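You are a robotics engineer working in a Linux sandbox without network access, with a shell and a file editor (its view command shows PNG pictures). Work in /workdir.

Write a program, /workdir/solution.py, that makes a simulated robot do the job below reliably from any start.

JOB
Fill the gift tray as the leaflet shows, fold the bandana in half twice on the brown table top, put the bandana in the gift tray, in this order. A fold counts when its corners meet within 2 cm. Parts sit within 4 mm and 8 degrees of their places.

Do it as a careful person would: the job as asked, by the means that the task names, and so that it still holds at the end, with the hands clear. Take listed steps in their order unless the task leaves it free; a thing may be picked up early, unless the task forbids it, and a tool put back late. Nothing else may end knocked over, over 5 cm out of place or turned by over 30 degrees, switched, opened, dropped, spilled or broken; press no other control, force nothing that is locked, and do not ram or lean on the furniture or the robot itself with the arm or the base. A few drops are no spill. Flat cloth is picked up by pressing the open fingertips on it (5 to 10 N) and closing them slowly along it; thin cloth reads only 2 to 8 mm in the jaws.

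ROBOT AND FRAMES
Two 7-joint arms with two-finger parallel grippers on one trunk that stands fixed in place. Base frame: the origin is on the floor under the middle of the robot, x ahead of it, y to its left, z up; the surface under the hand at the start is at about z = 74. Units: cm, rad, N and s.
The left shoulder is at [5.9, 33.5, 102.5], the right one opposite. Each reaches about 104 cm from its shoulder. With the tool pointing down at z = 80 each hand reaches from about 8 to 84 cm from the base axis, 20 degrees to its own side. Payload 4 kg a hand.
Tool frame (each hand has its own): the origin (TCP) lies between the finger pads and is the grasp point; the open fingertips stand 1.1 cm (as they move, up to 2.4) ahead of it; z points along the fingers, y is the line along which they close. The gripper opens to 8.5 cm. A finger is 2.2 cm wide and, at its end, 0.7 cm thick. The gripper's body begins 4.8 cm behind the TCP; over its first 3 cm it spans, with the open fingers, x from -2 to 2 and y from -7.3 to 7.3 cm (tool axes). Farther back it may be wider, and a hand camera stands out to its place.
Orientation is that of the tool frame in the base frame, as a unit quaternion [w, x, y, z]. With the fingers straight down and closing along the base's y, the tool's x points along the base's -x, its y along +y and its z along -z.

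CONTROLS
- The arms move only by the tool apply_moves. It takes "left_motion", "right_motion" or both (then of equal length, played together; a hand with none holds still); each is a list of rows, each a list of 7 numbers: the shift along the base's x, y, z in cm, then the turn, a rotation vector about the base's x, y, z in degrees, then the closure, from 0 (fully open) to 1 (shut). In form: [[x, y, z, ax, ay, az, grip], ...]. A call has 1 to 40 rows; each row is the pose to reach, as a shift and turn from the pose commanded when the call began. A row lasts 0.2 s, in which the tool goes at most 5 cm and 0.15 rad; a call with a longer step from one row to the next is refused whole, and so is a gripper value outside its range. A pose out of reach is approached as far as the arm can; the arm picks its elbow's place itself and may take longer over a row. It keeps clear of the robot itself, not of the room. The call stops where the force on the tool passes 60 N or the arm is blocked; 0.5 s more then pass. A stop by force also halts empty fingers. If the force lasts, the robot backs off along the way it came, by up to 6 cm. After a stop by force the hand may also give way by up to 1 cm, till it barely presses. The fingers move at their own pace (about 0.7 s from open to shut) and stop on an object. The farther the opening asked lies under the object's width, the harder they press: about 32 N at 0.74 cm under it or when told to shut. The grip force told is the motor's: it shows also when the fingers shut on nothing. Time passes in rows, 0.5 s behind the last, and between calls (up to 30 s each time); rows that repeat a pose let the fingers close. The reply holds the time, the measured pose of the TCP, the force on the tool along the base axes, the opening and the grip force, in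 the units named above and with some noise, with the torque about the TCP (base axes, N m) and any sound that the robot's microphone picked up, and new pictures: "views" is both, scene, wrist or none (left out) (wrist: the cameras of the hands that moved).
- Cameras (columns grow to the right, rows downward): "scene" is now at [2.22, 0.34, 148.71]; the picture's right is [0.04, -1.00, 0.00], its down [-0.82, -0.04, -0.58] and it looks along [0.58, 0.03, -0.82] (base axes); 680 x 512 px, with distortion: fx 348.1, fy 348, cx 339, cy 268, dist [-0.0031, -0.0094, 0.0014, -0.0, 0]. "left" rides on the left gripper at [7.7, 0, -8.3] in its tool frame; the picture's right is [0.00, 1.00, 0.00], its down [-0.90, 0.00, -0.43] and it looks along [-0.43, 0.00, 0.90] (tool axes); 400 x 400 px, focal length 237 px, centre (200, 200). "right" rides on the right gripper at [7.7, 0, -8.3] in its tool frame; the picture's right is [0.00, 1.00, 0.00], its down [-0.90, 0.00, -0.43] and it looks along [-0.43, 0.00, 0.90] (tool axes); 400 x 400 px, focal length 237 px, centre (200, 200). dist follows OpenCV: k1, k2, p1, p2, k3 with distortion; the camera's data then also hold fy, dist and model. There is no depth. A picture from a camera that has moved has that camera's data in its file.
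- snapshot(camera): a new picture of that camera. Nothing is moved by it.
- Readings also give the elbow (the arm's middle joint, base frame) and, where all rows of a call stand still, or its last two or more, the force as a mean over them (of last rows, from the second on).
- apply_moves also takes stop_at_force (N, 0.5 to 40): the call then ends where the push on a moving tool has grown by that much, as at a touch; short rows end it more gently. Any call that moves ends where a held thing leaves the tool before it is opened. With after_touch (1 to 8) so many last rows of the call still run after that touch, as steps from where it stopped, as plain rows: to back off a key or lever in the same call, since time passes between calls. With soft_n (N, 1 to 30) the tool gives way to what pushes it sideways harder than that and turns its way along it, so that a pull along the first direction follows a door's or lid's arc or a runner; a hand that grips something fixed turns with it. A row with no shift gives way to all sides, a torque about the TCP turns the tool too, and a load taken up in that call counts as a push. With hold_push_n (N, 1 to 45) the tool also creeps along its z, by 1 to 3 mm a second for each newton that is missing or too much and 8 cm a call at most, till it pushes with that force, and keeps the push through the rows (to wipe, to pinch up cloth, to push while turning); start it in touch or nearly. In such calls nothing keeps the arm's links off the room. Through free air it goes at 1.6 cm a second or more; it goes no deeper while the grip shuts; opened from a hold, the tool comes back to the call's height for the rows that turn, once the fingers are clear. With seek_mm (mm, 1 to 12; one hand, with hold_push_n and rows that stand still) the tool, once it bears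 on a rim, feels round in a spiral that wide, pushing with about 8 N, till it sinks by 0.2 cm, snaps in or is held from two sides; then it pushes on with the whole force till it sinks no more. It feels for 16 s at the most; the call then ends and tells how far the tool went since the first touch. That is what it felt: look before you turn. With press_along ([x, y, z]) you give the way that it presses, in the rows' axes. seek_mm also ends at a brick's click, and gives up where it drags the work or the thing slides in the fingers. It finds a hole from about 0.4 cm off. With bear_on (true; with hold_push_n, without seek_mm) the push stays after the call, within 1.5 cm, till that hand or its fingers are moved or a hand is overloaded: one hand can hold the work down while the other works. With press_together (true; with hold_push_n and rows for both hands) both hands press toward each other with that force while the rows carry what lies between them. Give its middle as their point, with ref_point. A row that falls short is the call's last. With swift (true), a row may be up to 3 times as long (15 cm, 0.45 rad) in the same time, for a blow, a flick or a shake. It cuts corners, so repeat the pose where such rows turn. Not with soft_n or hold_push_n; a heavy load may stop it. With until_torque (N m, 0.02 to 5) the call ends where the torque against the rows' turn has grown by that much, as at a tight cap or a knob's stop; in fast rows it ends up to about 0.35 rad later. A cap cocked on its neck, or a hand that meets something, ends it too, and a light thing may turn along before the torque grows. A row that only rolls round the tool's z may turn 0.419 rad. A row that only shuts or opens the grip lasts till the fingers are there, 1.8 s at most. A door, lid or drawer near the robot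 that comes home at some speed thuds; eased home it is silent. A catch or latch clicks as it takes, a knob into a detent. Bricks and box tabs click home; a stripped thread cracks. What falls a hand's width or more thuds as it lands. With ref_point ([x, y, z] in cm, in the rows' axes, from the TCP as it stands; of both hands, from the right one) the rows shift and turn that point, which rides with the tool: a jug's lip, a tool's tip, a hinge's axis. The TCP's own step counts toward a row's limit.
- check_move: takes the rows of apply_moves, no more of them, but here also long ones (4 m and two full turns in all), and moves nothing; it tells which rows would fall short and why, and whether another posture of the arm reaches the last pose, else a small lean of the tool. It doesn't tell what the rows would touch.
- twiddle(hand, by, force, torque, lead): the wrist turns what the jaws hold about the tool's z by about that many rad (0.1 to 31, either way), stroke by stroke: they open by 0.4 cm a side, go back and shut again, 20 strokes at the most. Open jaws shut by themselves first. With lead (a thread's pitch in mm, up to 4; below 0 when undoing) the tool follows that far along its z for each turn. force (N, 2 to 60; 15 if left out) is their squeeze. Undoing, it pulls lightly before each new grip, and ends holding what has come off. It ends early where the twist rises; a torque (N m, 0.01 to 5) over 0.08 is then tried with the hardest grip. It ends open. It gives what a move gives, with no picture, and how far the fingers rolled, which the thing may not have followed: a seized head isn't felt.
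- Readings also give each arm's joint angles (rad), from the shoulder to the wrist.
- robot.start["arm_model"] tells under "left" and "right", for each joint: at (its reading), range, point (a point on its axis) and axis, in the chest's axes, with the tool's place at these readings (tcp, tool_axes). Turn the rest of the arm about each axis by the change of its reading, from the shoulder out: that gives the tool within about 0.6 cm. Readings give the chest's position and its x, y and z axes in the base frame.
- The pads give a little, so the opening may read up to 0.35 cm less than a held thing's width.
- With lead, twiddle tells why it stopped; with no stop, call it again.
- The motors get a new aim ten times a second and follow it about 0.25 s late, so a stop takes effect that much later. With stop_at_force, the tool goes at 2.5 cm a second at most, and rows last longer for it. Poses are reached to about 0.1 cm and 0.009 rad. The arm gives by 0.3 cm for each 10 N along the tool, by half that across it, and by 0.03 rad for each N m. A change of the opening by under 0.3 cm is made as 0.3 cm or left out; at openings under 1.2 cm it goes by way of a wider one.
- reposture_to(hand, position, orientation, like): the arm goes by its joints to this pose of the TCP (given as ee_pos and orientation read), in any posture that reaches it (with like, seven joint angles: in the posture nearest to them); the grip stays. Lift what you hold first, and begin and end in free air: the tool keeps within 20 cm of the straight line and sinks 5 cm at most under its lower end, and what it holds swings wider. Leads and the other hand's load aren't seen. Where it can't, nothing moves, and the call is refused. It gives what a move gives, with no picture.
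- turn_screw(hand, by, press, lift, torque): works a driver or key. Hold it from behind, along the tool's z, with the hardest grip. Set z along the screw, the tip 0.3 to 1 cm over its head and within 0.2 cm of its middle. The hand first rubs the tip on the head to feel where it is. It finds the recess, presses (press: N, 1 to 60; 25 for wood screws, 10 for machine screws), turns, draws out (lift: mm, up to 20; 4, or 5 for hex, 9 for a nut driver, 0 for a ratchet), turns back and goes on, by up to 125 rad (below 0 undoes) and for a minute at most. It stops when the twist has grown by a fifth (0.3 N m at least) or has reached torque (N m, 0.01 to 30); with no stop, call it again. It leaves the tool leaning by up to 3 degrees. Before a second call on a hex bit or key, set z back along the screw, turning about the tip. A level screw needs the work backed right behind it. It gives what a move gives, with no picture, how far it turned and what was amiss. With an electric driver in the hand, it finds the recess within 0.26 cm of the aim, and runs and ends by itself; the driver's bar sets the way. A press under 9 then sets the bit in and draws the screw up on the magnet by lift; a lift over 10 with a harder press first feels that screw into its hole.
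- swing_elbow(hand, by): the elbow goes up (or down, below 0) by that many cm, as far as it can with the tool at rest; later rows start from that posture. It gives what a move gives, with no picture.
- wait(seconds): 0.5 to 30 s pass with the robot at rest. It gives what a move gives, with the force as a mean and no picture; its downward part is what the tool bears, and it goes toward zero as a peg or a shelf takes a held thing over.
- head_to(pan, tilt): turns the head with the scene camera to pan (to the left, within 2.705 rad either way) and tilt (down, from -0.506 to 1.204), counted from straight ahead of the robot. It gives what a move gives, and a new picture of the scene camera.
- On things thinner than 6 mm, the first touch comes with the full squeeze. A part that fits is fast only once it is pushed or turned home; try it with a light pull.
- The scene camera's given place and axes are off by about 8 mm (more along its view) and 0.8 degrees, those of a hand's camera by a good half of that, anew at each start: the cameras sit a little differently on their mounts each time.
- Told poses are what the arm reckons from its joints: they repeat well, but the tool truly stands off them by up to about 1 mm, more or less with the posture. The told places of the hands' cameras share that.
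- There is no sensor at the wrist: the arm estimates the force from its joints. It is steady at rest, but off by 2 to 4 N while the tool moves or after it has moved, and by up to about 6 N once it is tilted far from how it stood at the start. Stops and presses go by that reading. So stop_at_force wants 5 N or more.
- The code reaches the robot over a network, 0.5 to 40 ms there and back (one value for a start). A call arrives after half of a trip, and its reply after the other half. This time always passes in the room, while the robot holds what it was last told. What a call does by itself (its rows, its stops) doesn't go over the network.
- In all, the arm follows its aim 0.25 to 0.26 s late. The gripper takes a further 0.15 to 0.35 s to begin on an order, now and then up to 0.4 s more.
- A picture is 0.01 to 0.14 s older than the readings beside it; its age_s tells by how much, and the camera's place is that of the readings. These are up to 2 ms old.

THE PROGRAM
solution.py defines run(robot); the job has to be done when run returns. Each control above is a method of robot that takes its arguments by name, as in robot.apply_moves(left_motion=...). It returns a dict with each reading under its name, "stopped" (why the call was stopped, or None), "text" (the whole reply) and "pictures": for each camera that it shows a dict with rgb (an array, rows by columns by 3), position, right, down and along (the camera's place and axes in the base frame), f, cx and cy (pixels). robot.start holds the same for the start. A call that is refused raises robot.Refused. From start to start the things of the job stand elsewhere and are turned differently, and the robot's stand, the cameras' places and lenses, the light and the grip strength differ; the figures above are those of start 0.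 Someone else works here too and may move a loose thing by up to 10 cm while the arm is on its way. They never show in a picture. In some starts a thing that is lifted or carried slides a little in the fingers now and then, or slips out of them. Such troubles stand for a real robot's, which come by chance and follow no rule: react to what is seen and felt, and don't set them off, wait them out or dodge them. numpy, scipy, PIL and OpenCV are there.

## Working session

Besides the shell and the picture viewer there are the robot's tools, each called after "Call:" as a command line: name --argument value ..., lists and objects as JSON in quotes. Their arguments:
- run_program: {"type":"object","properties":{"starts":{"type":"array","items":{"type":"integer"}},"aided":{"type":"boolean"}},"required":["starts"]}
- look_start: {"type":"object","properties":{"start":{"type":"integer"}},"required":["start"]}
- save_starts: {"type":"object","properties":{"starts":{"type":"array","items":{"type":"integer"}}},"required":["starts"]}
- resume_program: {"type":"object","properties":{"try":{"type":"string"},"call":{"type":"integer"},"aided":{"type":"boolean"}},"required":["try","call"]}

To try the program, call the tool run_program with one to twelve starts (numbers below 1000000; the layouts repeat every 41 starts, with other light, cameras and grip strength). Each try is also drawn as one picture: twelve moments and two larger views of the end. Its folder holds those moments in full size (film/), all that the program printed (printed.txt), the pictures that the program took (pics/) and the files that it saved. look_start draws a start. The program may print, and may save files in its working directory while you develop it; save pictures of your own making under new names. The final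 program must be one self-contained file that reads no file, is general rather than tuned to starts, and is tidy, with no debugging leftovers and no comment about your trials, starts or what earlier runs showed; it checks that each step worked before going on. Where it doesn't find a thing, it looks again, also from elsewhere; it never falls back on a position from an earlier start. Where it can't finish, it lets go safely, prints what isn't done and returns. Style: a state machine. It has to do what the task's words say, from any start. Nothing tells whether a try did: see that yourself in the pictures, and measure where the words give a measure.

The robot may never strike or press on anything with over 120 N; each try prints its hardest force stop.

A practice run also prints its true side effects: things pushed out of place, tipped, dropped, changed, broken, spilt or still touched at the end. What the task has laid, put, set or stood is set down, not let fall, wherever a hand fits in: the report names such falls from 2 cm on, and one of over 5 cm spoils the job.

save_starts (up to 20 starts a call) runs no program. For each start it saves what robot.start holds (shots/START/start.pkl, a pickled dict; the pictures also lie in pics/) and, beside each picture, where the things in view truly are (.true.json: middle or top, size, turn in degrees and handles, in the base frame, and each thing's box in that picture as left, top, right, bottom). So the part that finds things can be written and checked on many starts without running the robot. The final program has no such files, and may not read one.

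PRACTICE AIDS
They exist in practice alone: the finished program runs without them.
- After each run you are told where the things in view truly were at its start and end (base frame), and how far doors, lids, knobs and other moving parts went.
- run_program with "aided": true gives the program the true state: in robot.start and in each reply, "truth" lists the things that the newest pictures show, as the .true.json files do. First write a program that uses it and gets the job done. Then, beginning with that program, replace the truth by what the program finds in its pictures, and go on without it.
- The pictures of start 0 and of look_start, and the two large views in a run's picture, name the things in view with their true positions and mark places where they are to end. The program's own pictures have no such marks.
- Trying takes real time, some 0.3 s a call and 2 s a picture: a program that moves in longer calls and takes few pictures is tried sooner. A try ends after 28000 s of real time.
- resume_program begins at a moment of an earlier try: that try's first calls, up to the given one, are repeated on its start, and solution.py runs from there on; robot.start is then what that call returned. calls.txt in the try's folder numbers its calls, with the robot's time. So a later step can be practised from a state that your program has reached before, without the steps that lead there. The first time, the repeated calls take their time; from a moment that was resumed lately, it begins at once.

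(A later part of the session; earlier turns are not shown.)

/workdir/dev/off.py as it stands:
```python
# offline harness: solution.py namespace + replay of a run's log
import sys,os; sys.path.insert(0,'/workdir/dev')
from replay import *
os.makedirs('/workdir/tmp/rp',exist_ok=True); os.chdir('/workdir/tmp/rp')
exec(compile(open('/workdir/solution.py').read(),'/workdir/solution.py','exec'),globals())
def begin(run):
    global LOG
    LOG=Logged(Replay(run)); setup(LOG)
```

```bash
cd /workdir && wc -l src/*.py dev/*.py && cat src/g_cloth.py
```

```text
   166 src/a_geom.py
    62 src/b_things.py
   314 src/c_vision.py
   198 src/d_motion.py
   277 src/e_scene.py
   456 src/f_parts.py
   444 src/g_cloth.py
   210 src/h_job.py
    33 dev/base0.py
    66 dev/base1.py
    79 dev/base2.py
   197 dev/c_lib.py
    93 dev/cl1.py
    55 dev/colstat.py
   107 dev/e_cloth.py
    70 dev/e_job.py
    28 dev/e_parts.py
     4 dev/e_survey.py
     9 dev/ed.py
    61 dev/kin.py
    23 dev/kin0.py
    72 dev/meas.py
    14 dev/mont.py
     8 dev/off.py
    16 dev/ov.py
    23 dev/replay.py
     8 dev/show.py
    14 dev/slides.py
    10 dev/snaps.py
     9 dev/state.py
     7 dev/truth.py
    19 dev/vz.py
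    80 dev/wrap.py
  3232 total


# ---------------------------------------------------------------- handling the bandana

HELD = 5.                                           # how much of the folded bandana the fingers gather to draw it
FILLED = Solid(0, 10.3, (TRAY_SIZE[0], 7.8), 0, 8)  # the end of the tray that the parts take up


class Outline:
    """The bandana as one picture shows it lying at about the level z: its border, its four corners and its area."""

    def __init__(self, view, z):
        self.view, self.z = view, z
        borders = cv2.findContours(view.cloth().astype(np.uint8), cv2.RETR_EXTERNAL, cv2.CHAIN_APPROX_NONE)[0]
        pixels = max(borders, key=cv2.contourArea, default=np.zeros((1, 1, 2), int))[:, 0]
        self.border = view.ground(pixels, z)
        flat = self.border[:, :2].astype(np.float32)
        self.area, self.corners = cv2.contourArea(flat), at_level(cv2.boxPoints(cv2.minAreaRect(flat)), z)
        hidden = view.cover({})[pixels[:, 1], pixels[:, 0]] | ~view.inside(pixels, 2)
        self.whole = self.area > 60 and hidden.mean() < .02
        for band in (2, 1) if self.whole else ():
            self.corners = np.array([self.corner(*np.roll(self.corners, -k, 0)[[0, 1, 3]], band) for k in range(4)])
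        self.middle = self.corners.mean(0)

    def corner(self, point, one, other, band):
        """Where the two stretches of the border cross that run from about this point toward its two neighbours."""
        lines = []
        for end in (one, other):
            along, aside, _ = frame(*point, heading(end - point)).inv(self.border).T
            near = (along > 1) & (along < .45 * norm(end - point)) & (np.abs(aside) < band)
            if near.sum() < 8:
                return point
            dx, dy, x, y = cv2.fitLine(self.border[near, :2].astype(np.float32), cv2.DIST_L1, 0, .01, .01).ravel()
            lines.append((-dy, dx, dx * y - dy * x))
        return at_height(np.linalg.lstsq(np.array(lines)[:, :2], np.array(lines)[:, 2], rcond=None)[0], self.z)

    def halving(self, toward):
        """The frame of the middle line that runs across this heading, and the size along and across that heading."""
        sides = np.roll(self.corners, -1, 0) - self.corners
        a, b, c, d = np.roll(self.corners, -np.argmax(sides @ towards(toward)), 0)
        across = (c + d - a - b) / 2
        return frame(*self.middle[:2], TABLE, nearest_turn(heading(across) + 90, toward, 180)), vec(norm(b + c - a - d) / 2, norm(across))

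    def folds(self):
        """How often the bandana is folded in half, by the lengths of its sides; None if they fit no neat fold."""
        sides = np.sort(norm(np.roll(self.corners, -1, 0) - self.corners, axis=1))
        print('  sides', sides, self.area)  #D
        for count, halves, (under, over) in ((0, (2, 2, 2, 2), (5, 2)), (1, (1, 1, 2, 2), (2.2, 1.5)), (2, (1, 1, 1, 1), (2.2, 1.5))):
            excess = sides - np.multiply(halves, CLOTH_SIDE / 2)
            if -under < excess.min() and excess.max() < over:
                return count
        return None

    def dots(self):
        """The middles of the pattern's white dots."""
        view = self.view
        _, _, blobs, middles = cv2.connectedComponentsWithStats((view.cloth() & ~view.colour['teal']).astype(np.uint8))
        points = view.ground(middles, self.z)
        across, down = (norm(view.ground(middles + step, self.z) - points, axis=1) for step in np.eye(2))
        area = blobs[:, cv2.CC_STAT_AREA] * across * down
        return points[(area > .55) & (area < 2) & (blobs[:, cv2.CC_STAT_AREA] > .55 * blobs[:, 2:4].max(1) ** 2)]

    def middle_line(self, toward, span):
        """As halving, but through the cloth's own middle at two places span apart, which the dots tell whatever its wrinkles.

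        Also tells how much slack lies between these places."""
        line, size = self.halving(toward)
        dots = line.inv(self.dots())[:, :2]
        offsets, strays = dots - DOT_PITCH * np.round(dots / DOT_PITCH), []
        for place in (-span / 2, span / 2):
            weights = np.exp(-(norm(dots - (0, place), axis=1) / 8) ** 2) * (np.abs(offsets[:, 0]) < 1.1)
            if (weights > .25).sum() < 4:
                raise Trouble('the pattern of the bandana is not to be made out')
            strays.append(np.polyfit(dots[:, 1] - place, offsets, 1, w=weights)[1])
        (shift, _), (skew, slack) = np.mean(strays, 0), strays[0] - strays[1]
        print('  dots', len(dots), np.array(strays).ravel(), size)  #D
        return line @ frame(shift, 0, 0, np.degrees(skew / span)), size[1], slack

    def unmoved_in(self, view):
        """Whether a later picture shows the pattern in the same place."""
        points = self.middle + np.array(list(itertools.product(*[np.arange(-22, 22, .4)] * 2, [0])))
        points = points[view.sees(points, {}) & self.view.sees(points, {}) & (norm(points - view.eye.p, axis=1) < 26)]
        then, now = (v.sample(v.project(points)[None], v.colour['teal'].astype(np.float32))[0] for v in (self.view, view))
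        print('  unmoved', len(points), likeness(then, now))  #D
        return likeness(then, now) > .6


def likeness(a, b):
    return unit(a - a.mean()) @ unit(b - b.mean()) if len(a) else 0.


def symmetry(view, line, most):
    """How well the pattern's two halves agree about a frame's y axis, which may be turned by most degrees."""
    white = cv2.GaussianBlur((view.cloth() & ~view.colour['teal'] & ~view.colour['black']).astype(np.float32), (0, 0), 3)
    grid, hidden = np.array(list(itertools.product(np.arange(3, 10, .25), np.arange(-14, 14, .25), [0]))), view.cover({}).astype(np.float32)

    def agreement(angle, shift):
        pixels = np.array([view.project((line @ frame(shift, 0, 0, angle))(grid * (side, 1, 1))) for side in (1, -1)])
        return likeness(*view.sample(pixels, white)[:, (view.inside(pixels) & (view.sample(pixels, hidden) < .1)).all(0)])

    best = 0, 0
    for scale in (1, .2):
        angles, shifts = np.clip(best[0] + scale * np.linspace(-most, most, 11), -most, most), best[1] + scale * np.linspace(-1.2, 1.2, 13)
        best = max(itertools.product(angles, shifts), key=lambda guess: agreement(*guess))
    print('! sym %.1f %.2f %.2f' % (*best, agreement(*best)))  #D
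    return agreement(*best)


class Crease:
    """A fold line in the fingers, and the way that it is to take.

    hands tells for each hand its place along the line, its lean along it and the side that it faces. A waypoint is
    the x, y and z of the fingertips' middle, the heading in which the line leads, and how far the fingers tilt back."""

    def __init__(self, body, hands, opening, take, lift, lay):
        self.body, self.hands, self.opening = body, hands, opening
        self.take, self.lift, self.lay = vec(*take), np.array(lift, float), np.array(lay, float)

    def spread(self, by):
        """The same with the hands farther apart."""
        hands = {hand: (place + np.sign(place) * by / 2, lean, side) for hand, (place, lean, side) in self.hands.items()}
        return Crease(self.body, hands, self.opening, self.take, self.lift, self.lay)

    def tool(self, hand, waypoint, opening):
        place, lean, side = self.hands[hand]
        line = frame(*waypoint[:4]).shifted(1.1 * abs(np.sin(np.radians(lean))) * UP)
        axes = line.R @ turn((0, waypoint[4], 0)) @ turn((lean, 0, 0)) @ turn((0, 0, 90 * side)) @ FINGERS_DOWN
        return Frame(line((0, place, 0)) - axes[:, 2] * tip_reach(opening), axes)

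    def ways(self, waypoints, opening=0., step=None):
        """Each hand's stances at the waypoints, or at every step between them."""
        if step:
            counts = [int(max(norm((b - a)[:3]) / step, np.abs((b - a)[3:]).max() / 5)) + 2 for a, b in zip(waypoints, waypoints[1:])]
            waypoints = np.vstack([np.linspace(a, b, n)[1:] for a, b, n in zip(waypoints, waypoints[1:], counts)])
        ways = {}
        for hand in self.hands:
            yaw = self.body.arms[hand].stance(self.tool(hand, self.take, 0), 0).yaw - self.take[3]
            ways[hand] = [Stance.of(self.tool(hand, waypoint, opening), yaw + waypoint[3], opening) for waypoint in waypoints]
        return ways

    def strain(self):
        """How awkward the way is for the arms; without end where one can't reach or would come too near the trunk."""
        cost = 0
        for hand, waypoint in itertools.product(self.hands, [self.take, self.lift[-1], *self.lay]):
            arm, tool = self.body.arms[hand], self.tool(hand, waypoint, 0)
            span, twist = arm.span(tool), self.ways([waypoint])[hand][0].yaw - arm.bearing(tool.p) - 180
            if not ARM_SPAN[0] + 3 < span < ARM_SPAN[1] or norm(tool((0, 0, -WRIST_TO_TCP))[:2]) < 27 or abs(twist) > 170:
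                return np.inf
            cost += (max(span - 64, 40 - span, 0) / 8) ** 2 + (twist / 170) ** 4 + (self.hands[hand][1] / 40) ** 2
        return cost


def draping(end, length, tilts):
    """The waypoints by which a hanging length of cloth brushes the table, so that it trails, and is laid."""
    steps = (length + 6.3, length + 1.8, tilts[0]), (length - 1.7, length - 1.2, tilts[0]), (0, 1, tilts[1])
    return [(*(end[:2] - back * towards(end[2])[:2]), TABLE + height, end[2], tilt) for back, height, tilt in steps]


class Folder:
    """Folds the bandana by lifting its middle line and laying it down trailing, and carries it by its last crease."""

    def __init__(self, body, scene):
        self.body, self.scene = body, scene
        self.place, self.leading, self.folds = scene.cloth_middle, 180., 0   # leading: the heading of its last crease

    def outline(self):
        """Looks at the bandana from above, from place after place until one picture shows all of it."""
        for further, spin in ((0, 0), (5, 0), (10, 30), (16, -90), (24, 90)):
            yaw = nearest_turn(self.leading - self.body.arms['right'].bearing(self.place), 180, 180 if self.folds == 1 else 90)
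            view = self.scene.look(at_height(self.place, TABLE), (44, 24, 24)[self.folds] + further, yaw + spin)
            outline = Outline(view, self.scene.floor(self.place[None]).item() + (.12, .4, .6)[self.folds])
            print('  outline', outline.whole, round(outline.area), outline.corners[:, :2].ravel())  #D
            if outline.area > 60:
                self.place = outline.middle
            if outline.whole:
                return outline
        raise Trouble('the bandana is not to be seen whole')

    def free_ends(self, ideal, headings, run, width):
        """Places and headings (x, y, heading) to which the cloth can be laid over bare table, the best first."""
        scene, ends = self.scene, []
        swept = np.array([(x, y, 1) for x in np.linspace(-run, 2.5, 7) for y in np.linspace(-width / 2, width / 2, 7)])
        for x, y, toward in itertools.product(range(36, 76, 2), range(-24, 33, 4), headings):
            points = frame(x, y, TABLE, toward)(swept)
            if scene.on_table(points[[0, 6, -7, -1]]) and scene.clearance(points) > 2.9:
                ends.append(vec(x, y, toward))
        return sorted(ends, key=ideal)

    def clears(self, crease, length, width):
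        """Whether the hands, and the cloth while it hangs from them, keep off the things all along the way."""
        fingers = np.vstack(hand_points(2))
        way = np.vstack([np.linspace(a, b, 4) for a, b in zip([crease.lift[-1], *crease.lay], crease.lay)])
        hanging = np.array([(x, y, z) for x in (-2, 2) for y in np.linspace(-width / 2, width / 2, 7) for z in (-length - 1, -length / 2)])
        return (all(self.scene.clearance(crease.tool(hand, waypoint, 0)(fingers)) > .6 for hand in crease.hands for waypoint in way)
                and all(self.scene.clearance(frame(*waypoint[:4])(hanging)) > .5 for waypoint in way[:4]))

    def approach(self, crease):
        """The ways by which the hands, one after the other, come beside their places, and then together over them."""
        ways = {hand: [self.body.stance(hand)] for hand in crease.hands}
        over = crease.ways([crease.take + (0, 0, 5, 0, 0)], crease.opening)
        for hand in sorted(crease.hands, reverse=True):
            aside = over[hand][0].but(by=(-2, 8 if hand == 'left' else -8, 3))
            for stance in self.scene.way(ways[hand][0], aside):
                for other, way in ways.items():
                    way.append(stance if other == hand else way[-1])
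        return {hand: way[1:] + over[hand] for hand, way in ways.items()}

    def easiest(self, creases, length=0., width=0.):
        """Of the creases, each with a cost, the best that the arms can carry through; None if there is none."""
        ranked = sorted(((cost + crease.strain(), crease) for cost, crease in creases), key=lambda entry: entry[0])
        for cost, crease in ranked[:150]:
            if cost < np.inf and self.clears(crease, length, width):
                onward = crease.ways(np.vstack([crease.take, crease.lift, crease.lay]))
                ways = {hand: way + onward[hand] for hand, way in self.approach(crease).items()}
                if ('left' in ways or self.body.can_go('right', ways['right'])) and self.body.can_go_together(ways):
                    print('! crease', round(cost, 1), *[np.array(v) for v in crease.hands.values()], crease.take[[0, 1, 3]], crease.lay[-1][[0, 1, 3]])  #D
                    return crease
        return None

    def carry(self, crease, waypoints, step, opening=0., rest=0):
        stopped = self.body.go(crease.ways(waypoints, opening, step), rest=rest)
        if stopped:
            raise Trouble(f'the hands were stopped at the bandana: {stopped}')

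    def hover(self, crease, outline):
        """Brings the open hands over the line. False if the bandana has been moved meanwhile."""
        stopped = self.body.go(self.approach(crease))
        if stopped:
            raise Trouble(f'the hands did not get to the bandana: {stopped}')
        return outline.unmoved_in(self.body.view('right'))

    def knead(self, crease, pushes, waypoints, openings):
        """Presses the fingertips on the cloth and takes them slowly through the openings, the left hand a little ahead."""
        rows = {}
        for hand, push in pushes.items():
            way = [crease.ways([waypoint], opening)[hand][0] for waypoint, opening in zip(waypoints, openings)]
            pressing = [self.body.arms[hand].braced(stance, push) for stance in way]
            later = 2 * (hand == 'right')
            rows[hand] = ([pressing[0].but(by=.03 * push * UP)] + pressing[:1] * (2 + later) + pressing + pressing[-1:] * (3 - later)
                          + [way[-1].but(by=.3 * UP)] * 2)
        self.body.send(rows, {})

    def pinch(self, crease, pushes, closing=None):
        """Gathers the cloth between the fingers, which shut along the waypoints closing if there are any."""
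        closing = closing or [crease.take] * 9
        self.carry(crease, [crease.take + (0, 0, 5, 0, 0), closing[0] + (0, 0, .8, 0, 0)], 2, crease.opening)
        moved()  #D
        self.knead(crease, pushes, closing, np.linspace(crease.opening, 0, len(closing)))
        moved(crease)  #D

    def even(self, crease, most):
        """Whether each hand's picture shows that it has gathered as much cloth from one side as from the other."""
        line = frame(*crease.take[:4])
        return min(symmetry(self.body.view(hand), line @ frame(0, place, .2), most) for hand, (place, _, _) in crease.hands.items()) > .88

    def holds(self, crease, least, most=9.):
        return all(least < self.body.width(hand) < most for hand in crease.hands)

    def let_go(self, crease, waypoint, opening, onward=0.):
        """Opens the fingers, and draws them off the crease the way that they lean."""
        tilt = np.radians(waypoint[4])
        lifted = waypoint + (0, 0, opening / 2 * abs(np.sin(tilt)), 0, 0)
        off = lifted + np.r_[(4 * np.sin(tilt) + onward) * towards(waypoint[3])[:2], 4 * np.cos(tilt), 0, 0]
        self.body.go(crease.ways([lifted], opening))
        self.body.go(crease.ways([off, off + (0, 0, 8, 0, -waypoint[4])], opening), step=2.5)

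    def lift_and_lay(self, crease, least):
        """Lifts what the fingers have pinched and lays it down. False if it wasn't held, and has been left as it was."""
        low = crease.take + (crease.lift[0] - crease.take) * 3.5 / (crease.lift[0] - crease.take)[2]
        self.carry(crease, [crease.take, low], 1.5, rest=1)
        print('  low', [self.body.width(hand) for hand in crease.hands])  #D
        if not self.holds(crease, least):
            self.carry(crease, [low, crease.take + (0, 0, .7, 0, 0)], 1.5)
            return False
        self.carry(crease, [low, *crease.lift, crease.lay[0]], 2, rest=3)
        probe('hang', crease.lay[0][3])  #D
        self.carry(crease, crease.lay, 1.5)
        probe('laid', crease.lay[-1][3])  #D
        return True

    def finish(self, crease, held, least, slack=0.):
        """Lays the fold if it is well held, or else strokes the pinch out again; then takes the left hand away."""
        if held and self.lift_and_lay(crease.spread(slack), least):
            self.let_go(crease.spread(slack), crease.lay[-1], 2.4)
            self.leading, self.folds = crease.lay[-1][3], self.folds + 1
            self.place = at_height(crease.lay[-1], TABLE) - 6 * towards(self.leading)
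        else:
            print('! undo', [self.body.width(hand) for hand in crease.hands])  #D
            self.knead(crease, dict.fromkeys(crease.hands, 8), [crease.take] * 6, np.linspace(0, crease.opening + .8, 6))
            self.let_go(crease, crease.take + (0, 0, 1, 0, 0), crease.opening + .8)
        self.scene.park('left')

    def press(self, point, push=0., shift=np.zeros(3), spin=0.):
        """Presses the shut fingers on the bandana at a point, and slides and turns them. False if the hand can't do that."""
        arm, now, hand = self.body.arms['right'], self.body.stance('right'), np.vstack(hand_points(0))
        yaws = sorted((arm.bearing(point) + yaw for yaw in (180, 135, 225, 90, 270)), key=lambda yaw: abs(yaw - now.yaw))
        for lean, yaw in itertools.product((0, 15, 30, 45), yaws):
            down = Stance.by_tips(point, yaw, lean * level(point + shift / 2 - arm.shoulder), 0)
            down = down.but(by=(point[2] - down.tool(hand)[:, 2].min()) * UP)
            end = Stance(down.p + shift, yaw + spin, down.lean, 0)
            over, way = down.but(by=6 * UP), [down, arm.braced(down, push), arm.braced(end, push), end, end.but(by=6 * UP)]
            if (all(self.scene.clearance(stance.tool(hand)) > .3 and arm.span(stance.tool) < ARM_SPAN[1] for stance in (down, end))
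                    and self.body.can_go('right', self.scene.way(now, over) + way)):
                self.scene.travel('right', over, CRUISE - 4)
                self.body.move('right', *way, step=1)
                return True
        return False

    def draw_smooth(self, outline):
        """Draws the open bandana by its right side toward the middle of the table: it trails, and its wrinkles even out."""
        line, (_, width) = outline.halving(180)
        tow, facing, draws = width / 2 - 2.5, heading(line.R[:, 1]), []
        start = line((0, tow, .1))
        square = np.array(list(itertools.product(*[np.linspace(-width / 2, width / 2, 7)] * 2, [1])))
        for course, length in itertools.product(range(-130, -59, 5), range(7, 35, 3)):
            trailing = course + 2 * np.degrees(np.arctan(np.tan(np.radians(facing - course) / 2) * np.exp(-length / tow)))
            shift = length * towards(course)
            end = frame(*(start + shift - tow * towards(trailing)), trailing)
            overhang = max(self.scene.table[0, 0] - end(square)[:, 0].min(), 0)
            if self.scene.clearance(end(square)) > 2.9:
                cost = ((end.p[0] - 53) / 14) ** 2 + ((end.p[1] - 6) / 8) ** 2 + ((trailing + 90) / 12) ** 2 + overhang ** 2
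                draws.append((cost, shift, trailing - facing, end.p))
        for _, shift, spin, self.place in sorted(draws, key=lambda draw: draw[0]):
            if self.press(start, 4, shift, spin):
                print('! draw', line.p[:2], round(facing), self.place[:2], round(facing + spin), self.body.stance('right').lean)  #D
                return
        raise Trouble('the bandana cannot be drawn smooth')

    def first_fold(self, outline, attempt):
        """Both hands take the middle line near its ends, and lay the bandana toward the robot."""
        line, width, slack = outline.middle_line(180, 8 * DOT_PITCH)
        place, opening = CLOTH_SIDE / 2 - 2 - slack / 2, (3.2, 5.7)[attempt % 2]
        take, length, creases = vec(*line((0, 0, .1)), heading(line.R[:, 0]) % 360, 0), (CLOTH_SIDE - opening) / 2, []

        def ideal(end):
            return (norm(end[:2] - (49, 4)) / 8) ** 2

        ends = self.free_ends(ideal, [180], 24, 35)[:16]
        for end, tilts, left, right in itertools.product(ends, ((15, 30), (30, 30), (15, 20)), (0, 15), (0, -15, -30)):
            hands = {'left': (-place, left, 1), 'right': (place, right, -1)}
            lay = draping(end, length, tilts)
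            crease = Crease(self.body, hands, opening, take, [(*take[:2], lay[0][2], take[3], tilts[0])], lay)
            creases.append((ideal(end) + (30 - tilts[1]) / 5, crease))
        crease = self.easiest(creases, length, width)
        if crease is None:
            self.draw_smooth(outline)
        if crease is None or not self.hover(crease, outline):
            return self.scene.park('left')
        self.pinch(crease, {'left': 8, 'right': 8})
        self.finish(crease, self.holds(crease, .12) and (attempt > 3 or self.even(crease, 4)), .12, slack)

    def second_fold(self, outline, attempt):
        """The hands stand one behind the other on the middle line and take both layers."""
        line, width, _ = outline.middle_line(self.leading + 90, 9)
        opening = (6, 5.6, 6.4)[attempt % 3]
        take, length, creases = vec(*line((0, 0, .2)), heading(line.R[:, 0]) % 360, 0), (CLOTH_SIDE - opening) / 2 + 1, []

        def ideal(end):
            return (norm(end[:2] - 12 * towards(end[2])[:2] - (53, 17)) / 8) ** 2

        ends = self.free_ends(ideal, [take[3]], 24, 20)[:20]
        for end, tilt, (left, right) in itertools.product(ends, (15, 30), ((0, 25), (10, 35), (20, 45))):
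            hands = {'left': (width / 2 - 3.6, left, -1), 'right': (3.4 - width / 2, right, 1)}
            lay = draping(end, length, (tilt, 30))
            creases.append((ideal(end), Crease(self.body, hands, opening, take, [(*take[:2], lay[0][2], take[3], 0)], lay)))
        crease = self.easiest(creases, length, width)
        if crease is None:
            raise Trouble('there is no room for the second fold')
        if not self.hover(crease, outline):
            return self.scene.park('left')
        self.pinch(crease, {'left': 25, 'right': 15})
        self.finish(crease, self.holds(crease, .26, .7) and (attempt > 3 or self.even(crease, 2)), .26)

    def lanes(self, outline, tray):
        """The ways to draw the folded bandana over the table to a wall of the tray at this pose.

        Each is a cost, the frame of the bed, and the places and headings (x, y, heading) of the hand."""
        scene, (line, (size, width)), lanes = self.scene, outline.halving(self.leading), []
        start, trail = line @ frame(size / 2 - HELD), size - HELD
        cloth = np.array(list(itertools.product(np.linspace(-trail, 2.5, 4), np.linspace(-width / 2, width / 2, 5), [1])))
        t = np.linspace(0, 1, 31)[:, None]
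        for entry, run_up in itertools.product((0, 90, 180), (5, 12, 20)):
            bed = tray @ frame(0, BED_Y, TRAY_WALL, entry)
            a, b, c, d = start.p, start((8, 0, 0)), bed((-14 - run_up, 0, 0)), bed((-14, 0, 0))
            tail, lane = start((-.7 * trail, 0, 0)), []
            for point in (1 - t) ** 3 * a + 3 * t * (1 - t) * ((1 - t) * b + t * c) + t ** 3 * d:
                lane.append((*point[:2], nearest_turn(heading(point - tail), self.leading)))
                tail = point - .7 * trail * level(point - tail)
            askew, bend = angle_between(towards(lane[-1][2]), bed.R[:, 0]), np.ptp(np.array(lane)[:, 2])
            if askew > 22 or bend > 65:
                continue
            swept = np.vstack([frame(x, y, TABLE, toward)(cloth) for x, y, toward in lane[::3]])
            beyond = scene.table[0, 0] - swept[:, 0].min()
            if (beyond < 3.5 and FILLED.distance(tray.inv(swept)).min() > 1.5 and scene.clearance(swept, scene.tray, *scene.riders(scene.tray)) > 2
                    and norm(np.vstack([swept, bed.p]) - self.body.arms['right'].shoulder, axis=1).max() < 92):
                lanes.append(((askew / 12) ** 2 + (bend / 45) ** 2 + max(beyond, 0) / 2, bed, lane[3::3]))
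        return lanes

    def stow(self, outline):
        """One finger pins the folded bandana while the other gathers its crease. It is drawn into the tray with its end
        trailing all the way: hanging free, its layers would part."""
        tray, opening, creases = self.scene.placed[self.scene.tray], HELD + 1.2, []
        line, (size, _) = outline.halving(self.leading)
        closing = [vec(*line((size / 2 - HELD + w / 2, 0, .3)), heading(line.R[:, 0]), 0) for w in np.linspace(opening, 0, 9)]
        closing = [vec(*waypoint[:3], nearest_turn(waypoint[3], self.leading), 0) for waypoint in closing]
        for (cost, bed, lane), tilt, lean, side in itertools.product(self.lanes(outline, tray), (20, 0), (0, 15, -15, 30, -30), (1, -1)):
            toward, end = nearest_turn(heading(bed.R[:, 0]), lane[-1][2]), size / 2 - HELD + 1.2
            lift = [(x, y, TABLE + np.interp(norm((x, y) - bed.p[:2]), (14, 21), (7.4, 4.6)), course, tilt) for x, y, course in lane]
            lay = [(*bed((x, 0, z)), toward, t) for x, z, t in ((-11, 7, tilt), (-8, 7, tilt), (end - 4, 4, 8), (end, 1, 8))]
            creases.append((cost + (20 - tilt) / 10, Crease(self.body, {'right': (0, lean, side)}, opening, closing[-1], lift, lay)))
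        crease = self.easiest(creases)
        if crease is None:
            raise Trouble('there is no way into the tray')
        if not self.hover(crease, outline):
            return False
        self.pinch(crease, {'right': 20}, closing)
        laid = self.holds(crease, .33) and self.lift_and_lay(crease, .26)
        self.let_go(crease, crease.lay[-1] if laid else crease.take + (0, 0, .7, 0, 0), 2.6, 2)
        if laid:
            self.place, self.leading = tray((0, BED_Y, 0)), crease.lay[-1][3]
        return laid

    def overhang(self, outline):
        """How far the bandana reaches beyond its bed in the tray; below zero if it lies within."""
        bed = self.scene.placed[self.scene.tray] @ frame(0, BED_Y)
        return (np.abs(bed.inv(outline.border)[:, :2]) - (TRAY_SIZE[0] / 2 - TRAY_WALL, TRAY_SIZE[1] / 2 - TRAY_WALL + BED_Y)).max()

    def smooth(self, outline):
        """Pats the crease down that was gripped, and slides the bandana to the middle of its bed."""
        line, (size, width) = outline.halving(self.leading)
        shift = at_height(self.scene.placed[self.scene.tray]((0, BED_Y, 0)) - outline.middle, 0)
        top = TRAY_WALL + .55
        self.press(line((size / 2 - 2, 0, top)))
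        self.press(line((size / 2 - 2.5, 2.5 - width / 2, top)))
        if norm(shift) > 1:
            self.press(line((0, 0, top)) + 4 * unit(shift), shift=shift)

    def put_down(self):
        """Lowers whatever the hands hold of the bandana, and lets go."""
        holding = [hand for hand in HANDS if self.body.asked[hand] == 0 and self.body.width(hand) > .12]
        if holding:
            self.body.go({hand: [self.body.stance(hand).but(z=TABLE + 3.5)] for hand in holding}, step=.5, stop_at_force=8)
            self.place = self.body.tool(holding[0]).p
        self.body.go({hand: [self.body.stance(hand).but(opening=2.4)] for hand in HANDS})
```

```bash
cd /workdir && cat src/h_job.py && cat dev/kin.py && cat dev/wrap.py
```

```text
# ---------------------------------------------------------------- the job

MOST_ATTEMPTS = 7                                   # at one state, for one part or fold


class Job:
    """The state machine. Each state does one step, checks it, and gives the state to go on with."""

    def __init__(self, robot):
        self.body = Body(robot)
        self.scene = Scene(self.body)
        self.handler = Handler(self.body, self.scene)
        self.folder = self.part = self.outline = None
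        self.drawn = self.stowed = self.bedded = False
        self.visits, self.attempt = collections.Counter(), 0

    def run(self):
        state = self.survey
        while state:
            key = state.__name__, self.part, self.folder and self.folder.folds
            self.attempt = self.visits[key]
            self.visits[key] += 1
            print('STATE', key[0], self.part and self.part.name, self.attempt); keep_state(self, key[0])  #D
            try:
                state = state() if self.attempt < MOST_ATTEMPTS else self.give_up()
            except Exception as trouble:            # a step that failed, a refused call or a picture that makes no sense
                print(f'{key[0]}: {trouble}')
                print('!', key[0], self.part and self.part.name, str(trouble)[:90]); traceback.print_exc(file=sys.stdout)  #D
                state = self.recover if self.attempt < MOST_ATTEMPTS else None

    def waiting(self):
        """The parts that are not in their seats yet, in the leaflet's order."""
        return [self.scene.things[name] for name in PARTS if self.scene.things[name] not in self.scene.hosts]

    # ---- filling the tray

    def survey(self):
        self.scene.survey(self.attempt)
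        self.folder = Folder(self.body, self.scene)
        return self.find_parts

    def find_parts(self):
        for thing in self.waiting():
            if thing not in self.scene.placed:
                self.scene.locate(thing)
        return self.fetch_tray

    def fetch_tray(self):
        poses = self.handler.nearer_poses()
        if self.attempt > 3 or not any(map(self.handler.tray_way, poses)):
            return self.next_part
        self.handler.slide_tray(poses)
        self.scene.track_tray()
        return self.fetch_tray

    def next_part(self):
        self.part = next(iter(self.waiting()), None)
        return self.take_part if self.part else self.check_tray

    def take_part(self):
        """Grips the part so that it can be seated, or failing that so that it can be stood in a better place."""
        handler, thing = self.handler, self.part
        if thing not in self.scene.placed:
            self.scene.locate(thing)
        plan = handler.devise(thing, handler.seat_goals(thing))
        if plan:
            plan.final = True
        plan = plan or handler.devise(thing, handler.free_goals(thing))
        if plan is None:
            raise Trouble(f'there is no way to grip the {thing.name}')
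        if not handler.take(plan):
            return self.take_part
        handler.lift()
        return self.seat_part if plan.final else self.set_part_down

    def seat_part(self):
        return self.check_part if self.handler.seat() else self.set_part_down

    def set_part_down(self):
        self.handler.set_down()
        return self.take_part

    def check_part(self):
        """A part that doesn't show in its seat, not even after a new look at the whole tray, has to be sought."""
        scene, thing = self.scene, self.part
        if self.handler.sits(thing, self.handler.looks_at(thing)):
            return self.next_part
        print('! not seated', thing.name)  #D
        scene.track_tray()
        if not self.handler.sits(thing, self.handler.looks_at(thing)):
            print('! not seated twice', thing.name)  #D
            scene.forget(thing, scene.placed[thing].p)
        return self.next_part

    def check_tray(self):
        """All parts have to show in their seats still, but for the ring that lies under the other."""
        view = self.scene.track_tray()
        for thing in [self.scene.things[name] for name in PARTS if name != 'gold ring']:
            if not self.handler.sits(thing, itertools.chain([view], self.handler.looks_at(thing))):
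                print(f'the {thing.name} does not show in its seat')
                print('! unsure', thing.name)  #D
        off_centre = abs(self.handler.misfit(self.scene.insert)[0][0]) > .27
        return self.centre_insert if off_centre and self.attempt < 3 else self.check_bandana

    def centre_insert(self):
        print('! centre', self.handler.misfit(self.scene.insert)[0])  #D
        self.handler.centre_insert()
        return self.check_tray

    # ---- the bandana

    def check_bandana(self):
        """Tells from a picture how far the bandana has got."""
        folder = self.folder
        self.outline = folder.outline()
        folds = self.outline.folds()
        probe('seen%s' % folds, folder.leading)  #D
        if folds == 2 and folder.overhang(self.outline) < 4 or self.stowed:
            return self.smooth_bandana
        if folds is None or folds > folder.folds:
            print('the bandana does not lie neatly')
            print('! untidy', np.sort(norm(np.roll(self.outline.corners, -1, 0) - self.outline.corners, axis=1)))  #D
            folds = folder.folds
        folder.folds = folds
        return (self.fold_once if self.drawn else self.draw_bandana, self.fold_again, self.turn_tray)[folds]

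    def draw_bandana(self):
        self.folder.draw_smooth(self.outline)
        self.drawn = True
        return self.check_bandana

    def fold_once(self):
        self.folder.first_fold(self.outline, self.attempt)
        return self.check_bandana

    def fold_again(self):
        self.folder.second_fold(self.outline, self.attempt)
        return self.check_bandana

    def turn_tray(self):
        """Sees to it that the folded bandana can be drawn to a wall of its bed."""
        self.scene.track_tray()
        if self.folder.lanes(self.outline, self.scene.placed[self.scene.tray]):
            return self.stow_bandana
        self.handler.slide_tray(pose for pose in self.handler.turned_poses()
                                if any(cost < 3 for cost, _, _ in self.folder.lanes(self.outline, pose)))
        return self.turn_tray

    def stow_bandana(self):
        self.stowed = self.folder.stow(self.outline)
        return self.check_bandana

    def smooth_bandana(self):
        self.scene.confirm(self.scene.tray, self.outline.view) or self.scene.track_tray()
        if self.attempt and self.folder.overhang(self.outline) < .4 * (self.attempt - 1):
            self.bedded = True
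            return self.return_tray
        self.folder.smooth(self.outline)
        return self.check_bandana

    def return_tray(self):
        """A tray that the hand has moved goes back to its place."""
        home, pose = self.handler.tray_home, self.scene.placed[self.scene.tray]
        if home is None or norm(home.p - pose.p) < 3.5 and angle_between(home.R[:, 0], pose.R[:, 0]) < 20:
            return self.finish
        self.handler.slide_tray(home.shifted(short * level(pose.p - home.p)) for short in (0, 1.5, 3))
        self.scene.track_tray()
        return self.return_tray

    # ---- ending, and getting over a step that failed

    def finish(self):
        self.scene.park('right')
        print('the tray is filled, and the folded bandana lies in it')

    def free_hands(self):
        body, handler = self.body, self.handler
        if handler.grip is not None and body.holds('right'):
            self.scene.track_tray()
            handler.set_down()
        elif handler.grip is not None:
            self.scene.forget(handler.plan.thing, body.tool('right').p)
            handler.let_go(WIDE_OPEN / 2)
        elif self.folder:
            self.folder.put_down()
        self.scene.park(*HANDS)

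    def recover(self):
        self.free_hands()
        if self.folder is None:
            return self.survey
        self.scene.track_tray()
        return self.find_parts if self.waiting() else self.return_tray if self.bedded else self.check_bandana

    def give_up(self):
        left = [f'seating the {thing.name}' for thing in self.waiting()]
        left += ['the first fold', 'the second fold'][self.folder.folds if self.folder else 0:]
        left += ['putting the tray back' if self.bedded else 'laying the bandana in its bed']
        print('not done: ' + ', '.join(left))
        print('! GAVE UP', left[0])  #D
        if self.body.holds('right') or self.body.holds('left'):
            self.body.go({hand: [self.body.stance(hand).but(z=TABLE + 2.5)] for hand in HANDS if self.body.holds(hand)}, step=.5, stop_at_force=6)
        self.body.go({hand: [self.body.stance(hand).but(opening=min(self.body.width(hand) + 2, WIDE_OPEN))] for hand in HANDS})
        self.scene.park(*HANDS)


def run(robot):
    Job(robot).run()
# kinematic dry run of the cloth steps on all saved layouts
import sys,glob,json,io,contextlib; sys.path.insert(0,'/workdir/dev')
from off import *
class Fake:
    def __init__(s,st): s.start=st; s.r=dict(st); s.arms={h:Arm(st,h) for h in HANDS}
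    def set(s,h,tool,q):
        x,y,z,w=Rotation.from_matrix(tool.R).as_quat(); s.r={**s.r,h+'_ee_pos':tool.p,h+'_orientation':[w,x,y,z],h+'_joint angles':q,'stopped':None}
    def tool(s,h): w,x,y,z=s.r[h+'_orientation']; return Frame(s.r[h+'_ee_pos'],Rotation.from_quat([x,y,z,w]).as_matrix())
    def walk(s,h,rows):
        t=s.tool(h); ss=[Stance.of(t,0,0)]
        for r in rows: ss.append(Stance.of(Frame(t.p+r[:3],turn(r[3:6])@t.R),ss[-1].yaw,0))
        return ss[-1].tool,s.arms[h].follow(s.r[h+'_joint angles'],ss)
    def apply_moves(s,**kw):
        for h in HANDS:
            if h+'_motion' in kw:
                t,q=s.walk(h,kw[h+'_motion'])
                if q is None: print('! short',h,t.p); q=s.r[h+'_joint angles']
                s.set(h,t,q); s.r[h+'_gripper_width']=max(8.5*(1-kw[h+'_motion'][-1][6]),.4)
        return s.r
    def check_move(s,**kw): return dict(text='every row is in reach' if all(s.walk(k[:-7],v)[1] is not None for k,v in kw.items()) else 'no')
    def reposture_to(s,hand,position,orientation,like):
        q=np.array([-.42,.34,.85,1.71,-.27,1.22,.3]) if hand=='left' else QR; p,R,_=s.arms[hand].forward(q); s.set(hand,Frame(p,R),q); return s.r
QR=[r for n,k,r in load('085_start6') if n=='reposture_to' and k['hand']=='right'][0]['right_joint angles']; QR=np.array(QR)
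class Sq(Outline):
    def __init__(s,fr,a,b): s.corners=fr([(-a/2,-b/2,0),(a/2,-b/2,0),(a/2,b/2,0),(-a/2,b/2,0)]); s.middle=fr.p
    def middle_line(s,t,span): l,size=s.halving(t); return l,size[1],0
    def unmoved_in(s,v): return True
import off; off.probe=off.moved=lambda *a:None; off.symmetry=lambda *a:1
def trial(s):
    st=pickle.load(open(f'/workdir/shots/{s}/start.pkl','rb')); T=json.load(open(glob.glob(f'/workdir/shots/{s}/pics/*scene*.true.json')[0])); T=T if isinstance(T,list) else T['things']
    tb=[t for t in T if 'table' in t['name']][0]; tb=tb.get('top') or tb['centre']
    T={t['name']:t for t in T if 'top' not in t}; c=np.array(T['bandana']['own_corners']); body=Body(Fake(st)); sc=Scene(body); body.view=lambda n:None
    if 'gift tray' not in T: return print('! no tray')
    t=T['gift tray']; sc.placed[sc.tray]=frame(*t['centre'][:2],TABLE,t['yaw']); l=T.get('leaflet',dict(centre=[tb[0]+18,tb[1]-22],yaw=-90)); sc.placed[sc.leaflet]=frame(l['centre'][0]-9.7,l['centre'][1],TABLE,l['yaw'])@Frame(R=turn((-27,0,0)))
    sc.cloth_middle=at_height(c.mean(0),TABLE); pts=np.vstack([c[:,:2],sc.placed[sc.tray](sc.tray.points)[:,:2],(l['centre'][0]-9.7,c.mean(0)[1]),sc.placed[sc.leaflet](sc.leaflet.points)[:,:2]]+[u['centre'][:2] for n,u in T.items() if n in NM and n!='leaflet' and 'centre' in u])
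    sc.table=np.array([pts.min(0),pts.max(0)])
    for n in PARTS: h=sc.things[SEATS[n].host]; sc.placed[sc.things[n]]=sc.placed[h]@SEATS[n].pose; sc.hosts[sc.things[n]]=h
    sc.park(*HANDS); F=Folder(body,sc); H=Handler(body,sc); sc.confirm=lambda *a,**k:True
    if H.nearer_poses(): H.slide_tray(H.nearer_poses())
    def look():
        yaw=nearest_turn(F.leading-body.arms['right'].bearing(F.place),180,180 if F.folds==1 else 90); sc.look(at_height(F.place,TABLE),(44,24,24)[F.folds],yaw)
    o=Sq(frame(*sc.cloth_middle,heading(c[1]-c[0])),33,33); look(); spins=[]; pr=F.press
    F.press=lambda p,f,sh,sp:(spins.append(sp),pr(p,f,sh,sp))[1]
    F.draw_smooth(o)
    for k in range(3):
        o=Sq(frame(*F.place[:2],TABLE,heading(o.corners[1]-o.corners[0])+spins[-1]),33,33); look()
        F.first_fold(o,0)
        if F.folds: break
    else: return print('! FAIL 1')
    look(); F.second_fold(Sq(frame(*(F.place-1.5*towards(F.leading)),F.leading),16.3,33),0)
    look(); o=Sq(frame(*(F.place-1.5*towards(F.leading)),F.leading),16.3,16.5); sc.track_tray()
    if not F.lanes(o,sc.placed[sc.tray]): H.slide_tray(p for p in H.turned_poses() if any(c<3 for c,_,_ in F.lanes(o,p))); sc.track_tray()
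    F.stow(o); look()
    if H.tray_home: H.slide_tray(H.tray_home.shifted(k*level(sc.placed[sc.tray].p-H.tray_home.p)) for k in (0,1.5,3))
for s in (map(int,sys.argv[1:]) if sys.argv[1:] else range(40)):
    b=io.StringIO(); t0=time.time()
    with contextlib.redirect_stdout(b):
        try: trial(s)
        except Trouble as e: print('! TROUBLE',e)
    import re
    print(s,'%.0fs'%(time.time()-t0),re.sub(r' +',' ',re.sub(r'(\.\d*)','',' '.join(l[2:] for l in b.getvalue().split('\n') if l.startswith('!') and 'mirror' not in l and 'draw' not in l and l.count('[')!=4))).replace('[ ','[').replace(' ]',']').replace('crease','|'),flush=True)


# ---- development only
import pickle, time, traceback, sys
np.set_printoptions(precision=2, suppress=True, linewidth=200)
NM={'gift tray':'tray','divider bar':'divider','velvet insert':'insert','hand cream pot':'pot','gold scarf ring':'gold ring','silver scarf ring':'silver ring','leaflet':'leaflet','bandana':'bandana',**{c+' miniature':c for c in POCKET_X}}
class Logged:
    def __init__(s, robot):
        s.r=robot; s.log=[]; s.truth={}; s.start=robot.start; s.Refused=robot.Refused; s.n=0; s.f=open('calls.log','w'); s.keep('start',{},robot.start); s.t0=time.time()
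    def keep(s,name,kw,rep):
        for t in rep.get('truth',[]):
            if 'top' not in t: s.truth[NM.get(t['name'],t['name'])]=t
        r=dict(rep); r['pictures']={k:{**p,'rgb':cv2.imencode('.png',np.asarray(p['rgb']))[1]} for k,p in rep.get('pictures',{}).items()}
        s.log.append((name,kw,r))
    def __getattr__(s,name):
        def call(**kw):
            rep=getattr(s.r,name)(**kw); s.keep(name,kw,rep); s.n+=1
            line=f"{s.n} {name[:5]} t{rep.get('time_s',0):.1f} r{time.time()-s.t0:.0f} "+' '.join(f'{k}={v}' for k,v in kw.items() if 'motion' not in k)
            for h in HANDS:
                if h+'_motion' in kw and h+'_ee_pos' in rep: line+=f" {h[0]}[{len(kw[h+'_motion'])}] {np.array(rep[h+'_ee_pos'])} F{rep[h+'_force']} w{rep[h+'_gripper_width']} g{rep[h+'_grasp_force']} q{np.round(rep[h+'_joint angles'],1)[[2,5,6]]}"
            if name=='reposture_to': line=line[:30]+str(np.array(rep[kw['hand']+'_joint angles']))
            s.f.write(line+' '+str(rep.get('stopped') or '')[:90]+'\n'); s.f.flush()
            return rep
        return call
class Tee:
    def __init__(s,f): s.f=f; s.o=sys.stdout
    def write(s,t): s.f.write(t)
    def flush(s): s.f.flush()
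def compare(scene,truth):
    for t,p in scene.placed.items():
        if t.name in truth and t.name!='leaflet':
            u=truth[t.name]; per=360/len(t.spins)
            print('  err',t.name,(p.p[:2]-u['centre'][:2]),round((heading(p.R[:,0])-u['yaw']+per/2)%per-per/2,1) if per>20 else '')
def audit():
    T=LOG.truth
    try:
        fr=lambda n: frame(*T[n]['centre'],T[n]['yaw']); out=[]
        for n in PARTS:
            s=SEATS[n]; H={'divider':1.8,'insert':3.3,'pot':1.6,'gold ring':.7,'silver ring':.7}.get(n,2.5)
            host=frame(*T[s.host]['centre'][:2],TABLE+(.4 if s.host=='insert' else 0),T[s.host]['yaw']); e=(host@s.pose).inv(T[n]['centre'])-H*UP
            if norm(e)>.15 or n=='insert': out.append(n+' '+' '.join('%.2f'%x for x in e))
        c=np.array(T['bandana']['own_corners']); b=frame(*T['tray']['centre'][:2],TABLE,T['tray']['yaw']).inv(T['bandana']['centre'])
        print('! END',*out,'| cloth %.1f'%norm(c[:,None]-c[None],axis=2).max(),'at',fm(b[:2]-(0,BED_Y)),'top',T['bandana']['top_z'],'real %d'%(time.time()-LOG.t0))
    except KeyError: pass
_run=globals().get('run')
def run(robot):
    global LOG
    LOG=Logged(robot); out=sys.stdout; sys.stdout=Tee(LOG.f); end='ok'
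    try: (globals().get('exp') or _run)(LOG)
    except Exception: end=traceback.format_exc().strip().split('\n')[-1][-200:]; traceback.print_exc(file=sys.stdout)
    finally:
        audit()
        sys.stdout=out; pickle.dump(LOG.log,open('log.pkl','wb')); LOG.f.close()
        print(end[:100]); print('\n'.join(l for l in open('calls.log').read().split('\n') if l.startswith('!'))[-1500:])
P={}
STATES={}
def keep_state(job,name):
    sc,F=job.scene,job.folder
    if F is None: return
    STATES[LOG.n]=dict(name=name,placed={t.name:(p.p,p.R) for t,p in sc.placed.items()},hosts={t.name:h.name for t,h in sc.hosts.items()},cams={n:(c.mount,c.calibrated,c.brown) for n,c in job.body.cameras.items()},
        scene={k:getattr(sc,k) for k in ('table','cloth_outline','cloth_middle','table_spots','home') if hasattr(sc,k)},folder=(F.place,F.leading,F.folds),job=(job.drawn,job.stowed),asked=dict(job.body.asked),truth=dict(LOG.truth)) if LOG.n not in STATES else STATES[LOG.n]
    pickle.dump(STATES,open('states.pkl','wb'))
def fm(v): return ' '.join('%.1f'%x for x in v)
def probe(tag,crease=0):
    """truth of the bandana's corners: along the heading from them to the cloth's middle"""
    if 'truth' not in LOG.start and 'bandana' not in LOG.truth: return
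    LOG.snapshot(camera='scene' if tag=='hang' else 'right'); t=LOG.truth['bandana']; c=np.array(t['own_corners']); d=norm(c[:,None]-c[None],axis=2)
    order=np.argsort(c[:,2]); w=[[r for _,_,r in LOG.log if 'left_gripper_width' in r][-1][h+'_gripper_width'] for h in HANDS]
    if d.max()>20:
        pairs=sorted([(d[i,j],i,j) for i in range(4) for j in range(i)])[:2]
        print('!',tag,'pairs',*['%.1f(%s)'%(x,fm(c[i]-c[j])) for x,i,j in pairs],'top',t['top_z'],*[x for x in w if x<2])
    else: q=(c-c.mean(0))@frame(yaw=crease+180).R; print('!',tag,'%.1f'%d.max(),'al',fm(q[:,0]),'sd',fm(q[:,1]),*(['z',fm(q[:,2])] if np.ptp(q[:,2])>.6 else []),'top',t['top_z'],*[x for x in w if x<2])
def moved(crease=None):
    global BEFORE
    if 'truth' not in LOG.start and 'bandana' not in LOG.truth: return
    LOG.snapshot(camera='right'); c=np.array(LOG.truth['bandana']['own_corners'])
    if crease is None: BEFORE=c; return
    r=[r for _,_,r in LOG.log if 'left_gripper_width' in r][-1]; w,x,y,z=r['right_orientation']; R=Rotation.from_quat([x,y,z,w]).as_matrix(); d=towards(crease.take[3])
    a,b=(BEFORE-crease.take[:3])@d,(c-crease.take[:3])@d
    print('! pinch at',fm(a),'in',fm(np.abs(a)-np.abs(b)),'tilt %.2f'%np.degrees(R[:,2]@d),'w',*[r[h+'_gripper_width'] for h in crease.hands])
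```

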